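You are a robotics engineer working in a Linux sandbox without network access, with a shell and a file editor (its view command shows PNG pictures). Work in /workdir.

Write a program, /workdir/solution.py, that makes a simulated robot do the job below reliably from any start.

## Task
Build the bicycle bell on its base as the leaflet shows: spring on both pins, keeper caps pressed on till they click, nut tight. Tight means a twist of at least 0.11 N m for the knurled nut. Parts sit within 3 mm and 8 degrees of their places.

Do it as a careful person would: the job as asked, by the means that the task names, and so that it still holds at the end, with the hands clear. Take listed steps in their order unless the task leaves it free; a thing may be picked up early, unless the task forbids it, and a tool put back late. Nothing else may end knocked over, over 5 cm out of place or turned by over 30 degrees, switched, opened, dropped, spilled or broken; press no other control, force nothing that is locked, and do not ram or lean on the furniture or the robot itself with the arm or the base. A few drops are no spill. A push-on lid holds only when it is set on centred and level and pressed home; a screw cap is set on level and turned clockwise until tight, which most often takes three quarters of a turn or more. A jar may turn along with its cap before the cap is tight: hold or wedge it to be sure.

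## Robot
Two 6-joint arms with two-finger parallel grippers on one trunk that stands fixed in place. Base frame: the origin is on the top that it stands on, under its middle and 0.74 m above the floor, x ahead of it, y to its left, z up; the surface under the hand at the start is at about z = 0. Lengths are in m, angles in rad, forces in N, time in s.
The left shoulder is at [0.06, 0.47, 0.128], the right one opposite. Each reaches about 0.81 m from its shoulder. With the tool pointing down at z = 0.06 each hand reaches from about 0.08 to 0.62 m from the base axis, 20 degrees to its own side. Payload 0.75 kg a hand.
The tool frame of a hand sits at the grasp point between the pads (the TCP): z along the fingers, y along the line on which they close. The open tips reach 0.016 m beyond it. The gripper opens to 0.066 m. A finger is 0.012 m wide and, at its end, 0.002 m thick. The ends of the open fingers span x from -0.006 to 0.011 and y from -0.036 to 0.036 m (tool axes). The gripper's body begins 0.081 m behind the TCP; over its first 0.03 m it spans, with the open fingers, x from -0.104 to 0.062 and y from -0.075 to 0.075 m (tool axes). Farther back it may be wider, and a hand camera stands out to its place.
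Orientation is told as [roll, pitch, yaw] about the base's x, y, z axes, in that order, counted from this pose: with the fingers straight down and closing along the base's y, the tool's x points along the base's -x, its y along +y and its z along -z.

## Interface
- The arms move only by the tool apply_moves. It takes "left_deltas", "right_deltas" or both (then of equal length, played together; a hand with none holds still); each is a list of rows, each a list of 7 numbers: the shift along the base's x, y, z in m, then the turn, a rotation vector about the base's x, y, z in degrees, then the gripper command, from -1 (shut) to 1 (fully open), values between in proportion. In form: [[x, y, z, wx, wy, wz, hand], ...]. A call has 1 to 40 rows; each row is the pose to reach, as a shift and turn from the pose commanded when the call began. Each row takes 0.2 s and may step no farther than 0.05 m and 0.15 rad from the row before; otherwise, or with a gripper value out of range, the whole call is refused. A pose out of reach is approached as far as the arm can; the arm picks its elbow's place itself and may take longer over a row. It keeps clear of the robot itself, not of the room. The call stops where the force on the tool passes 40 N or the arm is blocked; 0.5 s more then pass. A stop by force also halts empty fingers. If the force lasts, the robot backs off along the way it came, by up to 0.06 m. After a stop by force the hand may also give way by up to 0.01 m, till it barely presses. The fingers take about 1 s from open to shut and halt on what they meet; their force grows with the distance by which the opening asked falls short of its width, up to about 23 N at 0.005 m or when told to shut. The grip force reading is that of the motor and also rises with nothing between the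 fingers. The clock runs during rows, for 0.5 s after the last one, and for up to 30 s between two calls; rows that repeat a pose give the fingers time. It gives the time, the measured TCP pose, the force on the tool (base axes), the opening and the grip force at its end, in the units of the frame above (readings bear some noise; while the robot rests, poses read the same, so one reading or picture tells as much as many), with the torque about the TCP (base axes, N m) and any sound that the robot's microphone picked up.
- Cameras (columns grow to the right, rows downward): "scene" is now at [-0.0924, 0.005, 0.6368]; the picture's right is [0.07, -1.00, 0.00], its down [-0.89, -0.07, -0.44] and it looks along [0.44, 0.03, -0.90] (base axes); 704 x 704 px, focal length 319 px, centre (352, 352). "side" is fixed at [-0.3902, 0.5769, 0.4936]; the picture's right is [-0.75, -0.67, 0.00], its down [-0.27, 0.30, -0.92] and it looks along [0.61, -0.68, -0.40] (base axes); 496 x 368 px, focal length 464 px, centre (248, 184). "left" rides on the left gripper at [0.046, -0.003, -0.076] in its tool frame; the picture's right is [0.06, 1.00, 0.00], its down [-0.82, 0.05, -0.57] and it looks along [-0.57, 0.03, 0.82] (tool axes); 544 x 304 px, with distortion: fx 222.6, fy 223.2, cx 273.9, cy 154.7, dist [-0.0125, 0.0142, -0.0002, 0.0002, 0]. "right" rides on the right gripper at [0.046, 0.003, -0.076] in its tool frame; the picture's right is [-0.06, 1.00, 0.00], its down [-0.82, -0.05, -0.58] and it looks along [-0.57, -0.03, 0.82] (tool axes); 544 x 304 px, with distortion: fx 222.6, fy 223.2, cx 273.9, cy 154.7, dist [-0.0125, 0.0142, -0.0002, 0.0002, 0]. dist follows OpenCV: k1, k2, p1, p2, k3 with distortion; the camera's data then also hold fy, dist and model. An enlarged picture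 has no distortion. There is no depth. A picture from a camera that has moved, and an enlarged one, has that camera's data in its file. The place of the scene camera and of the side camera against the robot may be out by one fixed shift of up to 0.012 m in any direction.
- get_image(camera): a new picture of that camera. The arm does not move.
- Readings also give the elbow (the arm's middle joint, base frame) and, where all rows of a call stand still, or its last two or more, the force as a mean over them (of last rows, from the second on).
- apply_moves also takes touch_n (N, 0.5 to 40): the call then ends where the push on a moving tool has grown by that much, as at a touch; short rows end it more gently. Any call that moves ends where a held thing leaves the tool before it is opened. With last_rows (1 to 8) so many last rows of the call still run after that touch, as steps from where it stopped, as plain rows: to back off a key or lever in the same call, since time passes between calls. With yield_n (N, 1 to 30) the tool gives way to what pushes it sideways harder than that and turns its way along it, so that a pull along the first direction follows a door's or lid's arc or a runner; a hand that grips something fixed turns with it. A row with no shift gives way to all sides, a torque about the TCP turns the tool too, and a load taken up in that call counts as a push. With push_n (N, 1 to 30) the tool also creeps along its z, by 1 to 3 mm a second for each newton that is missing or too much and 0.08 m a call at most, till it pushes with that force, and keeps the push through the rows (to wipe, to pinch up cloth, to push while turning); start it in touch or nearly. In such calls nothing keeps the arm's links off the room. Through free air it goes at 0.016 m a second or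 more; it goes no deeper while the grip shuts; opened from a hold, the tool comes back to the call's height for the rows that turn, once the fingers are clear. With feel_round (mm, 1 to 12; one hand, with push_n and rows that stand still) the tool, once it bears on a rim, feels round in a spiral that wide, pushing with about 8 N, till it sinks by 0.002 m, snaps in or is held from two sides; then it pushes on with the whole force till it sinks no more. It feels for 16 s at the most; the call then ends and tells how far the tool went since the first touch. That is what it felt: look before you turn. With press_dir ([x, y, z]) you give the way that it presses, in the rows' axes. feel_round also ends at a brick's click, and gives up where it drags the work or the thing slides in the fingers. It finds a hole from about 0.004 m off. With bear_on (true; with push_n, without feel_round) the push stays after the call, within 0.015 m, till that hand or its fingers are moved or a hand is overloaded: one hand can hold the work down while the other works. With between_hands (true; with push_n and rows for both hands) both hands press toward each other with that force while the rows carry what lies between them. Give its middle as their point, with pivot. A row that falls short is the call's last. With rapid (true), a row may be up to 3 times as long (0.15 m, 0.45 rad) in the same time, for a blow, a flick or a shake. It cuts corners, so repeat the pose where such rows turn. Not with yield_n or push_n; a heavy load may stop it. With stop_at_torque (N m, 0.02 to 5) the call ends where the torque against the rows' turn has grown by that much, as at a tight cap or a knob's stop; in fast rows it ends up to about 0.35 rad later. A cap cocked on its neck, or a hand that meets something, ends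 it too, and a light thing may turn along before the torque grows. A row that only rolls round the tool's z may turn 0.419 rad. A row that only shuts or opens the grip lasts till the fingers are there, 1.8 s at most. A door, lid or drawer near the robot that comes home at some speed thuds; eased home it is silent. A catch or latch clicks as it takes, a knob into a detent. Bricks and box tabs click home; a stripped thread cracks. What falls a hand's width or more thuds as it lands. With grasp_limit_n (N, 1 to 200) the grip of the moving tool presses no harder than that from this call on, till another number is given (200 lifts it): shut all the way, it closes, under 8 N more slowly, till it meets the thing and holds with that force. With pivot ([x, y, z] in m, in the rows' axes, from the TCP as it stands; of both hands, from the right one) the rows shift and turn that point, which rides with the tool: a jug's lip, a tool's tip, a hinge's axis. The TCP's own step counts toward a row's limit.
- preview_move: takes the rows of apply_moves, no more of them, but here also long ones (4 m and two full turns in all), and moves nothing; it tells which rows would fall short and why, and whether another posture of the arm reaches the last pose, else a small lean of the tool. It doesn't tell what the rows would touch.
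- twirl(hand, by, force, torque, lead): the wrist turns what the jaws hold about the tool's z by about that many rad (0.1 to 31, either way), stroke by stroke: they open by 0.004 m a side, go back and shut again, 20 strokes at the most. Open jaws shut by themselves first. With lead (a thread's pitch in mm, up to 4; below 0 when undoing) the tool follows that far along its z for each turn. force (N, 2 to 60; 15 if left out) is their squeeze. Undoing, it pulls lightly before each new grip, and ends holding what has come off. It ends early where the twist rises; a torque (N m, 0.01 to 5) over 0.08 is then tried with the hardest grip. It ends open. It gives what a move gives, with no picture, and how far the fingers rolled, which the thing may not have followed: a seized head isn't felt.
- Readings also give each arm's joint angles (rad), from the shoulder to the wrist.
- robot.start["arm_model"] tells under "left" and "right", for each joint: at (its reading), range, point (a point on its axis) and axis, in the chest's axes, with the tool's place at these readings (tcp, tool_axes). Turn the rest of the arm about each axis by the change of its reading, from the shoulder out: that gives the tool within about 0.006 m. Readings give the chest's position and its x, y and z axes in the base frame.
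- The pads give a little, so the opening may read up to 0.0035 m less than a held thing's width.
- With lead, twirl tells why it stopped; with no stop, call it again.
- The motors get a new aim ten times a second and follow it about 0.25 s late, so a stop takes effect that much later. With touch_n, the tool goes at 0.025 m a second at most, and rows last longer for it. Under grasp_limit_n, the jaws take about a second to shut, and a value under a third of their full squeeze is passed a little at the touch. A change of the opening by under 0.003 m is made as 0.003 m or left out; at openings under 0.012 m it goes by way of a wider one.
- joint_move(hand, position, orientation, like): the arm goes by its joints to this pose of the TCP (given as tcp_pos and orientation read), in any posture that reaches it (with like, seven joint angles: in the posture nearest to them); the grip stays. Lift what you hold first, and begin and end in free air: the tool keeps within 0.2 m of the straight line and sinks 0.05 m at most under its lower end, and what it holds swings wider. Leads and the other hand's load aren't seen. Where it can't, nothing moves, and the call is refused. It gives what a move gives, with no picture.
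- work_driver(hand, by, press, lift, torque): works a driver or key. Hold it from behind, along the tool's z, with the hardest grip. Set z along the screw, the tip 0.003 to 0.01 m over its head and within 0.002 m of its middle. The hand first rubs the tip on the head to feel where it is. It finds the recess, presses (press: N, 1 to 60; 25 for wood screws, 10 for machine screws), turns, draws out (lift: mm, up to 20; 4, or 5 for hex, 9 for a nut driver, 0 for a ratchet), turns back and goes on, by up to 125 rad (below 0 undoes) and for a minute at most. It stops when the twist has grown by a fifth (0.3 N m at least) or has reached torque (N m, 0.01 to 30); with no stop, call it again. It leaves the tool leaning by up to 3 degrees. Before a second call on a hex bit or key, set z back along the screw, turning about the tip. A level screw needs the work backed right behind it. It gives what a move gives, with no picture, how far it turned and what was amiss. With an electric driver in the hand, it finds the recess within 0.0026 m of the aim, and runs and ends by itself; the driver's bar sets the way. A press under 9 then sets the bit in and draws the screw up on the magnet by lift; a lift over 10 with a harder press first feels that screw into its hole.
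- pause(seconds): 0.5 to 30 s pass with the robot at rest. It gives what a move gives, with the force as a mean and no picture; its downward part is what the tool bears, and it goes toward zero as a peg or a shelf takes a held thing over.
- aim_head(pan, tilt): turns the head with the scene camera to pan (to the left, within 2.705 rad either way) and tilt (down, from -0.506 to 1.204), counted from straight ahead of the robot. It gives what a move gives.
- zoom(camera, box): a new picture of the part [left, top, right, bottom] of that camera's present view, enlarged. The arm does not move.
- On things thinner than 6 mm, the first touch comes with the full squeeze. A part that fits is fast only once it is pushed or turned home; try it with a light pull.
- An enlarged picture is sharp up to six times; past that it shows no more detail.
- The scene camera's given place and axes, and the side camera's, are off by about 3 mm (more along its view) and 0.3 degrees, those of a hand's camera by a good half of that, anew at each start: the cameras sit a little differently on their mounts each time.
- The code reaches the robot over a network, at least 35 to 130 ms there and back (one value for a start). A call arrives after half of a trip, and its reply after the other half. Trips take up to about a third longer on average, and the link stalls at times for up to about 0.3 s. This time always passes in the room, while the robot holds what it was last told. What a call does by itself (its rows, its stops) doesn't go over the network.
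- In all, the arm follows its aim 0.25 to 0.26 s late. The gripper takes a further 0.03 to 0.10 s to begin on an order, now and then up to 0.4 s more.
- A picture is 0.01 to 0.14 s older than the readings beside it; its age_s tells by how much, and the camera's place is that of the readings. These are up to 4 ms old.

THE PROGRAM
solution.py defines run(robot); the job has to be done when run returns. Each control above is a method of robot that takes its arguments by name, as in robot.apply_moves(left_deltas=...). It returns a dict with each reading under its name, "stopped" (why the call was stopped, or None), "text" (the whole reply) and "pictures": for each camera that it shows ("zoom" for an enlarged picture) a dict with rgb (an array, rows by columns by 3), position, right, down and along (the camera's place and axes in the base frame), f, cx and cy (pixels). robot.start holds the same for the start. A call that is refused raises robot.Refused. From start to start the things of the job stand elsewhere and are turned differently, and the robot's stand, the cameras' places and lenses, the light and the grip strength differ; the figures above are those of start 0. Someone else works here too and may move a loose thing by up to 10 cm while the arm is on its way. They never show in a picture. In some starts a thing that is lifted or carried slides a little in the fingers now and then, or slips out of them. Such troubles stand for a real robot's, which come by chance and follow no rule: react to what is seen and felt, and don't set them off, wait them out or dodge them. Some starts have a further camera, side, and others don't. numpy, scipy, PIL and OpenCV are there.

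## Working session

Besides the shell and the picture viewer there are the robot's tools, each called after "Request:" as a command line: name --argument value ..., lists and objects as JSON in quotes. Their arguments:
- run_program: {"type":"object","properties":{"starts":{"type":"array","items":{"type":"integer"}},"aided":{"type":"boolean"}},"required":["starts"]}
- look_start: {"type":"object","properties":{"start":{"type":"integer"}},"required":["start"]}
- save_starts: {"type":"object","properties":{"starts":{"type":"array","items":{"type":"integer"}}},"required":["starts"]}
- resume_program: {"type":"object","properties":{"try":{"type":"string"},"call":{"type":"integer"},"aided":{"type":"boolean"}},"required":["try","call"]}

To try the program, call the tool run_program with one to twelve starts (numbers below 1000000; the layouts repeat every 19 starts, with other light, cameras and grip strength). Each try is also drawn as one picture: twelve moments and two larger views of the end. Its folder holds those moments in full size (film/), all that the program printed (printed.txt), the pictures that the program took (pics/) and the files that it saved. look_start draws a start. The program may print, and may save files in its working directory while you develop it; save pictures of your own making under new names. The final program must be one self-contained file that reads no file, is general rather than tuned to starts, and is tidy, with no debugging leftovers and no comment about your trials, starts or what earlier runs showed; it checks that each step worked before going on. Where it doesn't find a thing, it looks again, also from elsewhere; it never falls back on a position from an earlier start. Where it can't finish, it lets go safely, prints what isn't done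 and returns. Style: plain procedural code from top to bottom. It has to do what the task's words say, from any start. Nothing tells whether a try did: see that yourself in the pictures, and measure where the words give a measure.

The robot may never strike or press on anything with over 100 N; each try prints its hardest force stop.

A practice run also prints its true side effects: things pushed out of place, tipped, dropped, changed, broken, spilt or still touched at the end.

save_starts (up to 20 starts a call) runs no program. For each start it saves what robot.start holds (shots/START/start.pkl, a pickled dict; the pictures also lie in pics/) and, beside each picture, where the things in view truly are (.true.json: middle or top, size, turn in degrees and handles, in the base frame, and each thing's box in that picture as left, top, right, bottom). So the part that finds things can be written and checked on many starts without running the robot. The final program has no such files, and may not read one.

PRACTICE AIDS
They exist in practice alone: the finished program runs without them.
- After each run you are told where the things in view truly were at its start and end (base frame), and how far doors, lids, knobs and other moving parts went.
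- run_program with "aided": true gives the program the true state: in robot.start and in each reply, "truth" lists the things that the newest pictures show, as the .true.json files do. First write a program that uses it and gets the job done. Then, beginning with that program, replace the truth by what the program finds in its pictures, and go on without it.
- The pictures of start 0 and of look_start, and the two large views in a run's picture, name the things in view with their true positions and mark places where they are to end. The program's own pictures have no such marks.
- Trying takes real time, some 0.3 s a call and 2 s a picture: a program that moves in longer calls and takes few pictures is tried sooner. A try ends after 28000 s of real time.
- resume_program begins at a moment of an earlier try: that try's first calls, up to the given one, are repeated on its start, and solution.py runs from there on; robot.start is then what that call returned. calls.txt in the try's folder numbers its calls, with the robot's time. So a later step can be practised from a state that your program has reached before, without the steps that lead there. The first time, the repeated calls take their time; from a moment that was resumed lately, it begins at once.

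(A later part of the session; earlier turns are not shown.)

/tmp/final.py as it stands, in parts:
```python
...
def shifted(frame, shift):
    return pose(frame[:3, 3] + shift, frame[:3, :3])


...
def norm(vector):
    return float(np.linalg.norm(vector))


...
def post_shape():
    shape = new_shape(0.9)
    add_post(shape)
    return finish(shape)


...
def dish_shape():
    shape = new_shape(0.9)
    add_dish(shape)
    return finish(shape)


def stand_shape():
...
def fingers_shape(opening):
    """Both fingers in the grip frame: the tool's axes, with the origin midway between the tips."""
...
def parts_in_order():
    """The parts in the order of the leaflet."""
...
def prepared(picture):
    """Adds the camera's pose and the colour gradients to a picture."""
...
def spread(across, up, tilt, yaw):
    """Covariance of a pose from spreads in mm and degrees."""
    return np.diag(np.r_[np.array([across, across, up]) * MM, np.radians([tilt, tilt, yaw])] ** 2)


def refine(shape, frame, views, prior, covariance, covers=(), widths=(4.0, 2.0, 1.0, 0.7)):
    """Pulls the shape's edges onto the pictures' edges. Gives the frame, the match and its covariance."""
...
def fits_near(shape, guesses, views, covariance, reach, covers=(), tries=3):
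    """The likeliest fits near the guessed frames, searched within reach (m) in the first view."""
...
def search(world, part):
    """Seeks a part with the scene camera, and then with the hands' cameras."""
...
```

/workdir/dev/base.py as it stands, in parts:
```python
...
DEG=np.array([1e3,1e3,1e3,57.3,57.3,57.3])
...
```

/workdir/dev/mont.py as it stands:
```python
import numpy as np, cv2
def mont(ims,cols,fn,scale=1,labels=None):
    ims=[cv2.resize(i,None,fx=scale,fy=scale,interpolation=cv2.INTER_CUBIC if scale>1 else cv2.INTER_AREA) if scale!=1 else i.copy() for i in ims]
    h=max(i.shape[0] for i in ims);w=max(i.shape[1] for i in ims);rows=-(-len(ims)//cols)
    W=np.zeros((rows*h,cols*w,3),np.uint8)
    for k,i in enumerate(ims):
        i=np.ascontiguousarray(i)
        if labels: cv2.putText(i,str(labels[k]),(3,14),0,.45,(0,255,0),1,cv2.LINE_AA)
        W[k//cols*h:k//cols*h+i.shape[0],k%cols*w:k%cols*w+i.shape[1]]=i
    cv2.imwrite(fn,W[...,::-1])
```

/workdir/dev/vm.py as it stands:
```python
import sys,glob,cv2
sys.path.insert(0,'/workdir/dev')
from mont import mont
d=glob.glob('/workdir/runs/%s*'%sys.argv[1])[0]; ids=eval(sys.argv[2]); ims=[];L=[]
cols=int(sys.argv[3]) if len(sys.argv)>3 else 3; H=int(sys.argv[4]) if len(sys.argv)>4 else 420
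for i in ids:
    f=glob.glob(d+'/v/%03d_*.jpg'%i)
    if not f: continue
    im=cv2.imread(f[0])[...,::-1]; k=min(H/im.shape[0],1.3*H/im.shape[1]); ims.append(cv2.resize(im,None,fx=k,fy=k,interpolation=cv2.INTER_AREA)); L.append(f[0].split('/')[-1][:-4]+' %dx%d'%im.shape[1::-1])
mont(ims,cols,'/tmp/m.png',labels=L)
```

```bash
cd /workdir; f=runs/023_start17/dbg.txt; sed -n '330,352p;777,800p' $f | tr -s ' ' | cut -c1-150; echo ....; sed -n '1407,1440p' $f | tr -s ' '| cut -c1-150;  echo ....; sed -n '1519,1560p' $f | tr -s ' '| cut -c1-150
```

```text
#### checkpoint 278 rotor t=263
 travel left 0 0.02 0.97 [23.27 55.26]
 [v68 lookout]
 [v69 identify]
 identify rotor left [355.05 439.88 15.6 ] 1.0 0.68
== plan rotor 0.04 left 0.0
 travel left 0 0.02 3.7 [66.86 43.7 ]
 [v70 rotor]
 part rotor 0.69 [-1.56 -2.13 2.55 0.03 -0.19 -0.19]
 sink 14.4 [ 0.67 -0.43 -27.08] [ 0.05 0.05 -0.33]
 sink 9.5 [ 0.16 -0.28 -17.08] [ 0.05 0.04 -0.33]
 sink 6.0 [ 0.53 0.05 -11.08] [ 0.05 0.05 -0.22]
 sink 5.0 [-0.17 0.1 -5.19] [ 0.15 -0.03 -0.33]
 sink 5.2 [ 0.12 0.24 -0.59] [ 0.15 -0.03 -0.33]
 [v71 rotor]
 part rotor 0.01 [ 3.51 -2.62 -4.21 0.03 -0.02 -3.32]
MISHAP rotor it was not at its place
 rise [ 0.67 -0. 1.68] [-0.01 -0.29 0.01] [0.3, -0.5, -5.4]
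 rise [ 0.78 -0. 4.77] [ 0.03 -0.31 0.13] [0.5, 0.3, -5.0]
 rise [ 0.87 -0.1 8.38] [-0.01 -0.29 0.01] [0.4, -1.0, -4.5]
 rise [ 0.87 -0. 15.58] [-0.01 -0.29 0.01] [-0.5, -0.8, -5.0]
 rise [-0.53 0.29 28.18] [ 0.02 -0.23 0.18] [0.0, 0.4, -5.9]
 rise [ 0.17 0.01 35.08] [-0. -0.29 -0.1 ] [0.0, 0.1, -4.7]
#### checkpoint 637 press t=571
 sink 3.9 [-0.47 -0.55 -8.19] [ 0.03 -0.05 0.06]
 sink 2.9 [ 0.15 -0.38 -5.29] [ 0.03 -0.05 0.06]
 sink 2.0 [-0.22 -0.5 -2.49] [0.13 0.02 0.06]
 sink 2.5 [-0.58 -0.49 0.51] [ 0.07 -0.03 -0.11]
 press -3.5 [329.2 117.6 118.8] [2.1, 0.0, 7.9]
 press -7.0 [329.9 117.2 117.8] [1.8, -0.8, 15.2]
 press -10.5 [330.7 117.1 117.3] [2.3, 0.7, 16.7]
 press -14.0 [330.7 117.2 117.2] [1.4, 0.4, 21.3]
 press -17.5 [331.5 117.1 117.4] [-0.4, 0.8, 21.1]
 press -21.0 [332.5 116.8 117.2] [-2.2, 8.0, 28.2]
 press -22.92 [333.5 116.9 117.4] [-2.0, 6.9, 32.0]
 press -24.42 [334.1 116.5 117.1] [1.2, 2.9, 29.6]
 press -25.92 [334.4 116.5 117.1] [0.6, 2.9, 30.5]
 press -27.42 [334.9 116.4 117.3] [1.2, 4.6, 31.2]
 press -28.92 [335.4 116.3 117.2] [1.3, 4.0, 32.7]
 press -30.42 [335.9 116.1 117. ] [-0.1, 4.2, 32.9]
 REPLY stopped in row 2 (left hand): the force on the tool passed its limit at 43 N (the readings are from after the stop); the commanded pose is now 
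MISHAP first cap stopped in row 2 (left hand): the force on the tool passed its limit at 43 N (the readings are from after the stop); the commanded po
 REPLY None stops so far: 1, the hardest at 43 N
 REPLY None stops so far: 1, the hardest at 43 N
 rise [ 1.36 -1.16 6.29] [-0.19 -0.21 0.11] [-0.9, -0.1, -5.2]
 REPLY None stops so far: 1, the hardest at 43 N
 rise [ 0.97 -0.9 12. ] [-0.32 -0.23 0.23] [0.4, 0.5, -4.5]
....
#### checkpoint 969 nut t=833
 REPLY None stops so far: 1, the hardest at 43 N
 travel right 0.04 0.1 3.0 [48.45 13.19]
 REPLY None stops so far: 1, the hardest at 43 N
 REPLY None stops so far: 1, the hardest at 43 N
 [v213 lookout]
 [v214 identify]
 identify nut right [353.03 23.8 13.57] 0.86 0.46
== relay nut 1.23 right -24.0
 REPLY None stops so far: 1, the hardest at 43 N
 travel right 0.04 0.04 3.0 [14.62 4.44]
 REPLY None stops so far: 1, the hardest at 43 N
 [v215 nut]
 part nut 0.51 [1.08 0.51 1.13 0.13 0.15 0.03]
 REPLY None stops so far: 1, the hardest at 43 N
 sink 14.0 [ 2.43 -1.33 -35.64] [-0.39 -0.61 -0.44]
 REPLY None stops so far: 1, the hardest at 43 N
 sink 12.5 [ 1.63 -1.07 -35.74] [-0.87 0.1 -0.06]
 REPLY None stops so far: 1, the hardest at 43 N
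 sink 12.5 [ 1.14 -1.09 -35.55] [-0.97 0.2 -0.1 ]
 REPLY None stops so far: 1, the hardest at 43 N
MISHAP nut the fingers did not get down to it
 REPLY None stops so far: 1, the hardest at 43 N
 rise [6.73 3.42 6.5 ] [ 0.7 -1.34 -0.25] [-6.4, -7.1, -3.8]
 REPLY None stops so far: 1, the hardest at 43 N
 rise [5.03 1.9 3.89] [ 0.3 -1.02 -0.3 ] [11.4, 12.9, 1.0]
 REPLY None stops so far: 1, the hardest at 43 N
 rise [1.09 0.46 6.29] [ 0.19 -0.92 -0.29] [11.9, 13.5, 1.5]
 REPLY None stops so far: 1, the hardest at 43 N
 rise [ 0.05 -0.38 8.79] [ 0.05 -0.77 -0.37] [3.1, 2.7, -3.3]
 REPLY None stops so far: 1, the hardest at 43 N
 rise [-1.51 -1.64 14.79] [-0.14 -0.59 -0.37] [-0.7, -1.0, -4.5]
 REPLY None stops so far: 1, the hardest at 43 N
 rise [ 0.62 1.34 37.8 ] [ 0.75 -1.31 -0.25] [-5.7, -7.0, -3.9]
....
== relay nut 1.51 right 24.0
 REPLY None stops so far: 1, the hardest at 43 N
 travel right 0.04 0.1 3.0 [28.31 4.28]
 REPLY None stops so far: 1, the hardest at 43 N
 REPLY None stops so far: 1, the hardest at 43 N
 [v219 nut]
 part nut 0.8 [-2.6 1.67 1.88 -0.03 0. 0.23]
 REPLY None stops so far: 1, the hardest at 43 N
 sink 13.1 [ 2.35 2.5 -25.29] [0.49 0.03 0.33]
 REPLY None stops so far: 1, the hardest at 43 N
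 sink 8.9 [ -1.34 1.48 -17.56] [-0.1 0.24 0.04]
 REPLY None stops so far: 1, the hardest at 43 N
 sink 6.1 [ -1.43 1.56 -12.18] [-0.25 0.26 0.09]
 REPLY None stops so far: 1, the hardest at 43 N
 sink 5.0 [ 0.2 1.74 -4.47] [-0.09 0.13 0.4 ]
 REPLY None stops so far: 1, the hardest at 43 N
 sink 4.5 [-0.07 1.6 -2.56] [-0.16 0.33 0.26]
 REPLY None stops so far: 1, the hardest at 43 N
 sink 2.6 [-0.38 1.83 -1.87] [-0.33 0.46 0.35]
 [v220 nut]
 part nut 0.57 [ 0.1 0.07 -0.27 -0.15 -0.02 0.25]
 REPLY None stops so far: 1, the hardest at 43 N
 sink 5.3 [ 0.4 1.57 -9.87] [-0.13 -0.13 0.65]
 REPLY None stops so far: 1, the hardest at 43 N
 sink 3.5 [ 0.12 1.54 -4.81] [ 0.32 -0.26 0.38]
 REPLY None stops so far: 1, the hardest at 43 N
 sink 3.0 [-0.04 1.51 -4.71] [ 0.27 -0.19 -0.04]
 REPLY None stops so far: 1, the hardest at 43 N
 sink 3.0 [-0.88 1.29 -3.11] [ 0.12 0.02 -0.1 ]
 REPLY None stops so far: 1, the hardest at 43 N
 sink 3.1 [-1.22 1.39 -0.6 ] [-0.01 0.19 -0.01]
 [v221 nut]
 part nut 0.52 [-0.07 -0.03 -0.05 -0.09 0.13 0.28]
 REPLY None stops so far: 1, the hardest at 43 N
 sink 4.4 [-0.16 1.44 -6.36] [-0.1 0.33 0.5 ]
 REPLY None stops so far: 1, the hardest at 43 N
 sink 2.2 [ 0.05 1.46 -5.66] [-0.16 0.41 0.43]
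 REPLY None stops so far: 1, the hardest at 43 N
 sink 2.0 [ 0.1 1.42 -5.18] [-0.19 0.25 0.27]
 REPLY None stops so far: 1, the hardest at 43 N
 sink 2.0 [ 0.03 1.48 -3.81] [-0.28 0.19 0.27]
 REPLY None stops so far: 1, the hardest at 43 N
```

```bash
cd /workdir; python dev/vm.py 023_start8 "[190,191,200,206]" 2 400; cp /tmp/m.png /tmp/m1.png; python dev/vm.py 023_start4 "[39,47,48,56,57,58]" 2 400; python - <<'EOF'
import cv2,numpy as np
a,b=cv2.imread('/tmp/m1.png'),cv2.imread('/tmp/m.png'); print(a.shape,b.shape); w=max(a.shape[1],b.shape[1])
cv2.imwrite('/tmp/m.png',np.vstack([np.pad(i,((0,0),(0,w-i.shape[1]),(0,0))) for i in(a,b)]))
EOF
```

```text
(586, 1040, 3) (879, 1040, 3)
```

View /tmp/m.png

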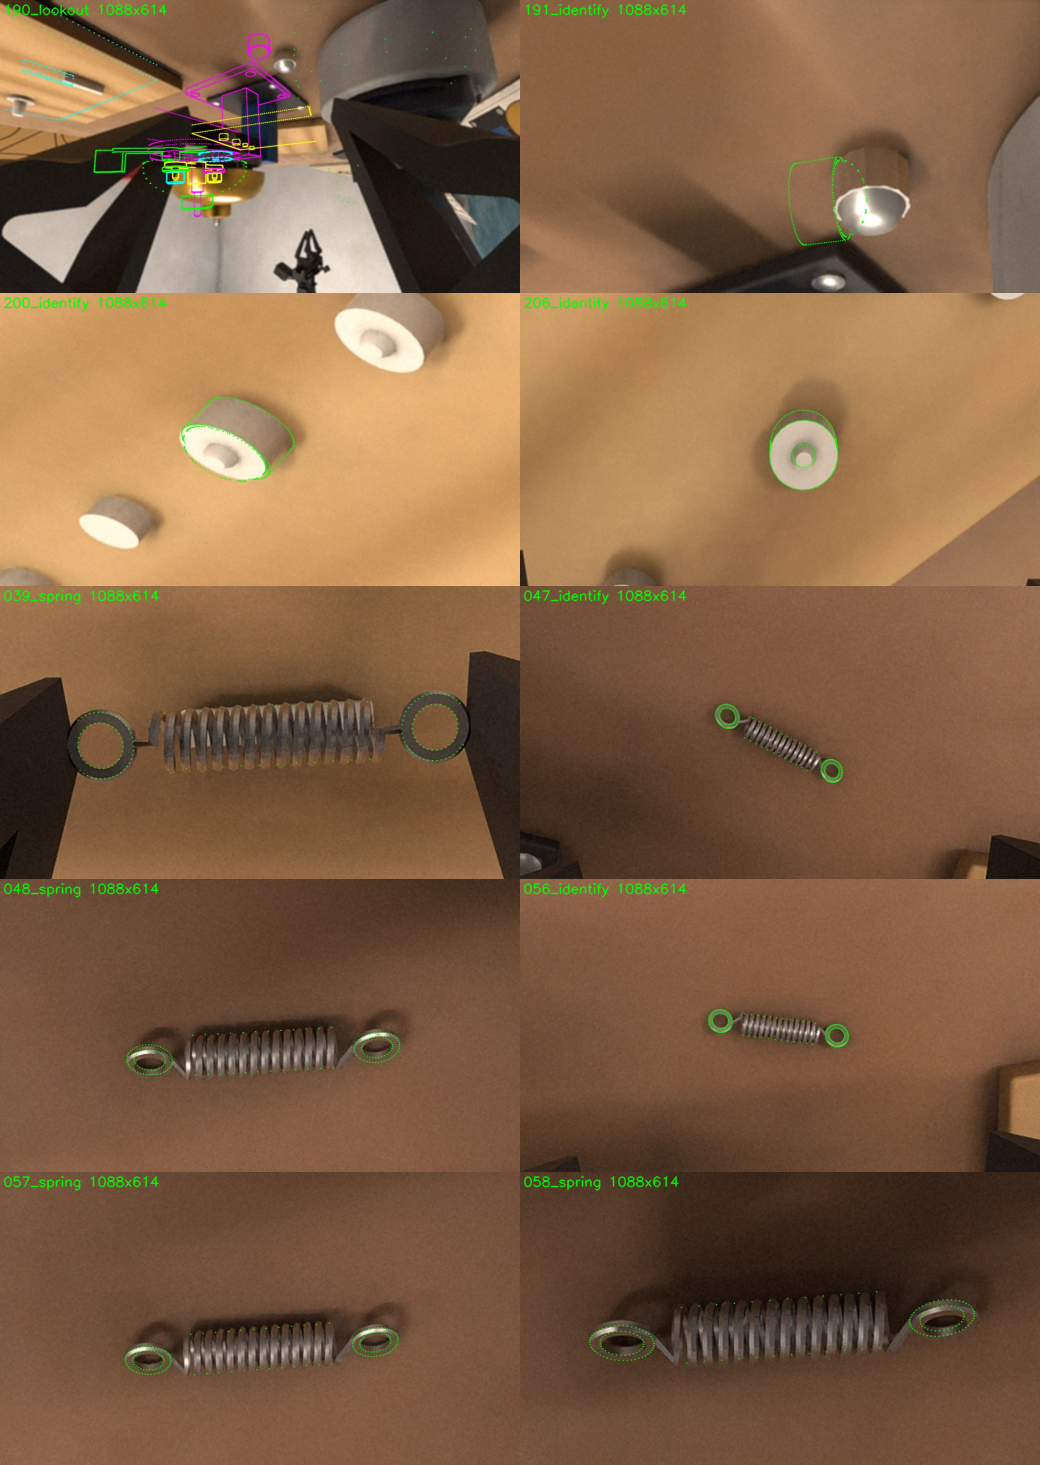

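```bash
cd /workdir
cat > dev/rv.py <<'EOF'
exec(open('/workdir/dev/base.py').read())
PARTS={p['kind']:p for p in parts_in_order()}
SH={len(s['points']):s for s in [p['shape'] for p in PARTS.values()]+[stand_shape(),dish_shape(),post_shape()]}
def loadv(run,i,opening=None):
    d=pickle.load(open(glob.glob('/workdir/runs/%s/v/%03d.pkl'%(run,i))[0],'rb')); v=d['view']; F=v['frame']
    view=prepared(dict(v,rgb=cv2.imdecode(d['rgb'],1),position=F[:3,3],right=F[:3,0],down=F[:3,1],along=F[:3,2]))
    covers=[(SH[n],f,s) for n,f,s in d['covers'][1:] if n in SH]
    if opening is not None and d['covers']: covers=[(fingers_shape(opening),)+tuple(d['covers'][0][1:])]+covers
    return view,d['frames'],covers
EOF
cat > /tmp/t1.py <<'EOF'
exec(open('/workdir/dev/rv.py').read())
import re
S,D=stand_shape(),dish_shape()
# all stand fits followed by a dish fit that moved much
for run in sorted(glob.glob('/workdir/runs/0[12][138]_start*/dbg.txt')):
    L=open(run).read().split('\n'); out=[]
    for i,l in enumerate(L):
        m=re.match(r'\s*fixed ([\d.]+) \[(.*?)\]',l)
        if m: out.append((int(re.search(r'v(\d+)',L[i-1]).group(1)),float(m.group(1)),np.array(m.group(2).split(),float)))
    print(run.split('/')[-2],len(out),'min match %.2f'%min(o[1] for o in out),[(b[0],a[1],b[1],b[2][:3].round(1).tolist()) for a,b in zip(out,out[1:]) if b[0]==a[0]+1 and (norm(b[2][:3])>1.6 or b[1]<.42)])
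bell=pickle.load(open('/workdir/runs/023_start1/ck_118.pkl','rb'))[0]['bell']
for i in (37,45):
    v,F,C=loadv('023_start1',i,.045)
    for g in (0,.3,-.3):
        for f,m,_ in fits_near(S,[shifted(bell,g*.03*UP)],[v],spread(12,9,3,3),.03,C): print(i,g,'%.2f'%m,gap(bell,f)*DEG)
    f,m,_=refine(S,bell,[v],bell,spread(12,9,3,3),C); print(i,'direct %.2f'%m,gap(bell,f)*DEG)
EOF
python /tmp/t1.py
```

```text
018_start13 77 min match 0.40 [(182, 0.51, 0.68, [0.2, 0.1, 2.5]), (217, 0.6, 0.4, [0.1, -0.0, -0.1])]
018_start16 63 min match 0.44 []
018_start18 76 min match 0.38 [(213, 0.45, 0.61, [0.1, 0.0, 1.7]), (232, 0.51, 0.57, [0.0, 0.4, 5.5])]
018_start2 63 min match 0.42 [(104, 0.49, 0.59, [-0.2, -1.7, 0.7]), (161, 0.42, 0.63, [0.6, -0.9, 2.6])]
018_start3 46 min match 0.48 [(48, 0.52, 0.48, [1.8, -0.2, 3.9])]
018_start6 52 min match 0.47 [(107, 0.47, 0.57, [-0.1, 0.3, 5.8]), (145, 0.47, 0.66, [0.4, -0.2, 4.6])]
021_start3 61 min match 0.39 [(98, 0.7, 0.4, [-0.0, 0.0, 0.0]), (101, 0.67, 0.39, [0.4, 0.1, -0.0]), (108, 0.8, 0.52, [-1.1, 0.4, 1.1]), (133, 0.69, 0.61, [-2.2, 2.3, 0.4])]
023_start1 18 min match 0.36 [(38, 0.53, 0.67, [2.1, -0.2, 4.4]), (45, 0.63, 0.5, [-2.4, 0.0, -5.0]), (46, 0.5, 0.36, [-0.2, 0.2, -0.4])]
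023_start17 109 min match 0.41 [(115, 0.55, 0.69, [-0.1, 0.2, -3.6]), (142, 0.69, 0.54, [1.7, 0.9, -0.5]), (233, 0.56, 0.41, [-0.0, -0.0, -0.2]), (272, 0.7, 0.62, [1.7, -0.3, -0.3])]
023_start4 10 min match 0.54 []
023_start7 18 min match 0.54 []
023_start8 69 min match 0.42 [(36, 0.49, 0.42, [-1.0, 0.2, 2.2])]
023_start9 18 min match 0.42 []
37 0 0.53 [ 2.157  0.833 -4.964  0.142  0.207  1.263]
37 0 0.53 [ 2.508  0.822 -4.164  0.204  0.059  1.06 ]
37 0.3 0.53 [ 3.405  0.786 -2.244  0.334 -0.098  0.565]
37 0.3 0.62 [ 4.088  0.688 -0.847  0.235 -0.278 -0.391]
37 -0.3 0.53 [ 2.123  0.83  -5.036  0.132  0.205  1.28 ]
37 -0.3 0.53 [ 2.1    0.833 -5.09   0.133  0.206  1.294]
37 direct 0.55 [ 3.937  0.726 -0.703  0.159 -1.262 -0.406]
45 0 0.47 [-0.801  0.284 -1.502  0.273  0.408  0.632]
45 0 0.47 [-0.734  0.283 -1.353  0.274  0.319  0.59 ]
45 0.3 0.63 [-0.166  0.155 -0.165 -0.022  0.151 -0.397]
45 0.3 0.64 [-0.171  0.155 -0.166 -0.019  0.141 -0.404]
45 -0.3 0.50 [-2.407  0.03  -4.945 -0.402  1.144  1.469]
45 -0.3 0.50 [-2.431  0.036 -4.964 -0.393  1.097  1.5  ]
45 direct 0.51 [-0.426  0.234 -0.707  0.215  0.153  0.429]
```

```bash
cd /workdir; cat > /tmp/t2.py <<'EOF'
exec(open('/workdir/dev/rv.py').read())
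S,D=stand_shape(),dish_shape()
def bellof(run): return pickle.load(open(sorted(glob.glob('/workdir/runs/%s/ck_*.pkl'%run))[0],'rb'))[0]['bell']
for run,i in (('023_start1',38),('023_start1',46),('018_start18',232),('018_start3',48),('018_start6',107),('023_start8',36),('023_start17',115),('018_start2',161)):
    bell=bellof(run); v,F,C=loadv(run,i,.03); away=bell[:3,3]-v['frame'][:3,3]; t=time.time(); s=''
    for d in (0,-.02,.02,-.04,.04):
        R=fits_near(D,[shifted(bell,d*away)],[v],spread(2,2,1,1),3*MM,C,1); f,m,_=R[0]; s+=' | %.2f %s'%(m,(gap(bell,f)*DEG)[[0,1,2,5]].round(1))
    print(run[2:],i,s.replace('  ',' '),'%.1fs'%(time.time()-t))
    v,F,C=loadv(run,i-1,.03); t=time.time()
    print('      stand',[('%.2f'%m,round(gap(bell,f)[2]*1e3,1)) for f,m,_ in fits_near(S,[shifted(bell,g*.03*UP) for g in(0,.3,-.3)],[v],spread(12,9,3,3),.03,C,6)],'%.1fs'%(time.time()-t))
EOF
python /tmp/t2.py | sed 's/np.float64//g'
```

```text
3_start1 38  | 0.67 [ 2.1 -0.2 4.4 -1.3] | 0.67 [ 2.1 -0.2 4.4 -1.3] | 0.65 [ 2.1 -0.2 4.3 -1.3] | 0.67 [ 2.1 -0.2 4.4 -1.3] | 0.37 [ 0.6 -0.1 1.1 -0.1] 0.2s
      stand [('0.53', (-5.0)), ('0.53', (-5.0)), ('0.53', (-4.2)), ('0.53', (-2.2)), ('0.53', (-5.1)), ('0.62', (-0.8))] 0.2s
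3_start1 46  | 0.36 [-0.2 0.2 -0.4 0.5] | 0.64 [ 2.2 0.  5. -1.4] | 0.35 [-0.2 0.2 -0.6 -0.9] | 0.64 [ 2.2 0.  5. -1.4] | 0.36 [-0.3 0.2 -0.5 -0.8] 0.2s
      stand [('0.47', (-1.5)), ('0.50', (-4.9)), ('0.47', (-1.4)), ('0.50', (-5.0)), ('0.63', (-0.2))] 0.2s
8_start18 232  | 0.37 [ 2.5 2.4 -1.7 -0. ] | 0.28 [2.2 1.2 1.6 0. ] | 0.17 [ 3.3 1.9 -4.3 -0. ] | 0.34 [ 2.4 2.5 3.4 -0. ] | 0.25 [ 0.2 -3.5 -6.5 0. ] 0.2s
      stand [('0.05', (-2.7)), ('0.40', (-1.5)), ('0.41', (3.7)), ('0.00', (5.8))] 0.2s
8_start3 48  | 0.48 [ 1.8 -0.1 3.9 -1.2] | 0.65 [ 2. -0.1 4.5 -1.4] | 0.35 [-0. -0. -0.2 -0.1] | 0.64 [ 2. -0.1 4.5 -1.4] | 0.41 [ 0.6 0.1 -1.7 -0.3] 0.2s
      stand [('0.52', (-4.1)), ('0.48', (-2.2)), ('0.48', (-2.4)), ('0.48', (-2.2)), ('0.63', (0.2))] 0.2s
8_start6 107  | 0.43 [-0.1 0.3 5.6 -0.2] | 0.43 [-0.1 0.3 5.7 -0.1] | 0.31 [-0.1 0.2 1.9 -0.4] | 0.44 [-0.1 0.3 5.8 -0.1] | 0.29 [-0.3 0.2 1.4 -0.3] 0.3s
      stand [('0.35', (-5.9)), ('0.35', (-6.0)), ('0.34', (-5.9)), ('0.31', (-4.2)), ('0.31', (-3.9))] 0.3s
3_start8 36  | 0.42 [-1.  0.2 2.2 -0.5] | 0.63 [-2.2 0.4 4.6 -1.4] | 0.37 [ 0.4 -0.2 -0.9 0.6] | 0.63 [-2.2 0.4 4.6 -1.4] | 0.38 [ 0.5 -0.2 -1.1 0.6] 0.2s
      stand [('0.46', (-1.2)), ('0.49', (-3.6)), ('0.46', (-1.2)), ('0.49', (-3.6)), ('0.58', (1.0))] 0.2s
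3_start17 115  | 0.61 [-0.1 0.2 -3.6 -0.6] | 0.61 [-0.1 0.2 -3.5 -0.5] | 0.61 [-0.1 0.2 -3.6 -0.6] | 0.61 [ 0.1 0.2 -1.5 -0.3] | 0.61 [-0.1 0.2 -3.7 -0.6] 0.3s
      stand [('0.52', (2.2)), ('0.50', (2.4)), ('0.50', (0.9)), ('0.51', (2.3)), ('0.50', (1.4))] 0.3s
8_start2 161  | 0.00 [0. 0. 0. 0.] | 0.00 [ 0.1 -0.3 3.7 0. ] | 0.00 [-0.1 0.3 -3.7 0. ] | 0.00 [ 0.2 -0.6 7.3 0. ] | 0.00 [-0.2 0.6 -7.3 0. ] 0.0s
      stand [('0.00', (0.0))] 0.0s
```

```bash
cd /workdir; wc -l src/*.py; cat solution.py; cat dev/base.py
```

```text
    20 src/00_head.py
   229 src/10_geom.py
   246 src/20_shapes.py
   170 src/30_fit.py
   231 src/40_arm.py
   119 src/50_clear.py
   254 src/60_see.py
   230 src/70_plan.py
   409 src/80_act.py
   208 src/90_run.py
  2116 total
exec(open('/workdir/dev/base.py').read())
def run(robot): dev_run(robot)
import sys,glob,pickle,json,time
sys.path.insert(0,'/workdir/dev')
from mont import mont
for _f in sorted(glob.glob('/workdir/src/*.py')): exec(compile(open(_f).read(),_f,'exec'))
np.set_printoptions(precision=3,suppress=True,linewidth=170)
def overlay(view,items,covers=(),k=2,crop=None):
    im=cv2.resize(view['rgb'],None,fx=k,fy=k,interpolation=cv2.INTER_CUBIC)
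    for j,(shape,frame) in enumerate(items):
        _,_,px,_=seen_edges(shape,frame,view,covers)
        for u,v in px: cv2.circle(im,(int(((u+.5)*k-.5)*16),int(((v+.5)*k-.5)*16)),12,[(0,255,0),(255,0,255),(0,255,255),(255,255,0)][j%4],-1,cv2.LINE_AA,4)
    return im
def loadpic(f):
    c=json.load(open(f.replace('.png','.json'))); c={k:(np.array(v) if isinstance(v,list) else v) for k,v in c.items()}
    c['rgb']=cv2.imread(f)[...,::-1].copy(); return prepared(c)
DEBUG=None
def trace(*a):
    if DEBUG: print(*[np.round(x,2) if isinstance(x,(np.ndarray,float)) else x for x in a],file=DEBUG,flush=True)
VIEWS=[0]
def trace_view(name,view,items,covers=()):
    if DEBUG:
        import os; os.makedirs('v',exist_ok=True); VIEWS[0]+=1; trace('  [v%d %s]'%(VIEWS[0],name))
        cv2.imwrite('v/%03d_%s.jpg'%(VIEWS[0],name),overlay(view,items,covers,k=2 if view['rgb'].shape[1]<600 else 1)[...,::-1],[1,88])
        pickle.dump(dict(view={k:view[k] for k in('f','cx','cy','frame','camera')},rgb=cv2.imencode('.png',view['rgb'])[1],frames=[f for _,f in items],covers=[(len(c[0]['points']),c[1],c[2]) for c in covers]),open('v/%03d.pkl'%VIEWS[0],'wb'))
def trace_reply(reply):
    if DEBUG:
        L=[l for l in reply.get('text','').split('\n') if not l.startswith(('left_','right_','clock','chest','head pan','left joints allow','right joints allow')) and l.strip()]
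        if L or reply.get('stopped'): trace('  REPLY',reply.get('stopped'),' | '.join(L)[:600])
class Count:
    def __init__(s,r,n=0): s.r=r; s.start=r.start; s.Refused=r.Refused; s.n=n
    def __getattr__(s,n):
        def f(**k):
            s.n+=1; return getattr(s.r,n)(**k)
        return f
def checkpoint(w,label,extra=None):
    r=w['robot']; w['robot']=None
    for h in w['hands'].values(): h['robot']=None; h['reply']={k:v for k,v in h['reply'].items() if k!='pictures'}
    pickle.dump((w,extra),open('ck_%d.pkl'%r.n,'wb')); w['robot']=r
    for h in w['hands'].values(): h['robot']=r
    trace('#### checkpoint',r.n,label,'t=%.0f'%(time.time()-T0))
def restore(robot,run,n):
    w,extra=pickle.load(open(glob.glob('/workdir/runs/%s*/ck_%d.pkl'%(run,n))[0],'rb')); w['robot']=Count(robot,n)
    for h in w['hands'].values(): h['robot']=w['robot']; h.setdefault('waist_play',.0025)
    for p,f in zip(w['parts'],parts_in_order()):
        for k in ('shape','drop','slack','band','floor','entry','width','squeeze'): p[k]=f[k]
        p.setdefault('fast',p['built'] and p['kind']=='cap')
    return w
T0=time.time()
DEG=np.array([1e3,1e3,1e3,57.3,57.3,57.3])
def trace_truth(w,part):
    if DEBUG and 'truth' in w['robot'].start:
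        T=w['robot'].get_image(camera='scene').get('truth') or []; T+=w['robot'].get_image(camera=[h for h in w['hands'].values() if not h['parked']][0]['name']).get('truth') or []
        T={(t['name'],tuple(t['centre'])):t for t in T if np.hypot(*(np.array(t['centre'][:2])-w['bell'][:2,3]))<.06}
        trace('  TRUTH bell yaw %.1f'%yaw_of(w['bell']),'; '.join('%s %s z%s y%.0f t%.0f'%(t['name'].split()[-1],t['centre'][:2],t['foot_top_z'],t['yaw'],t['tilt']) for t in T.values()))
def trace_checkpoint(w,label):
    if DEBUG and not any(p['name']==label and p['built'] and (p['fast'] or p['kind'] not in('cap','nut')) for p in w['parts']): checkpoint(w,label)
_run=run
def dev_run(robot,resume=None,first=None):
    global DEBUG,new_world,prepare
    DEBUG=open('dbg.txt','w')
    if resume:
        w=restore(robot,*resume); new_world=lambda r:w; prepare=first or (lambda w:None); _run(w['robot'])
    else: _run(Count(robot))
    print('time %.0f'%(time.time()-T0))
```

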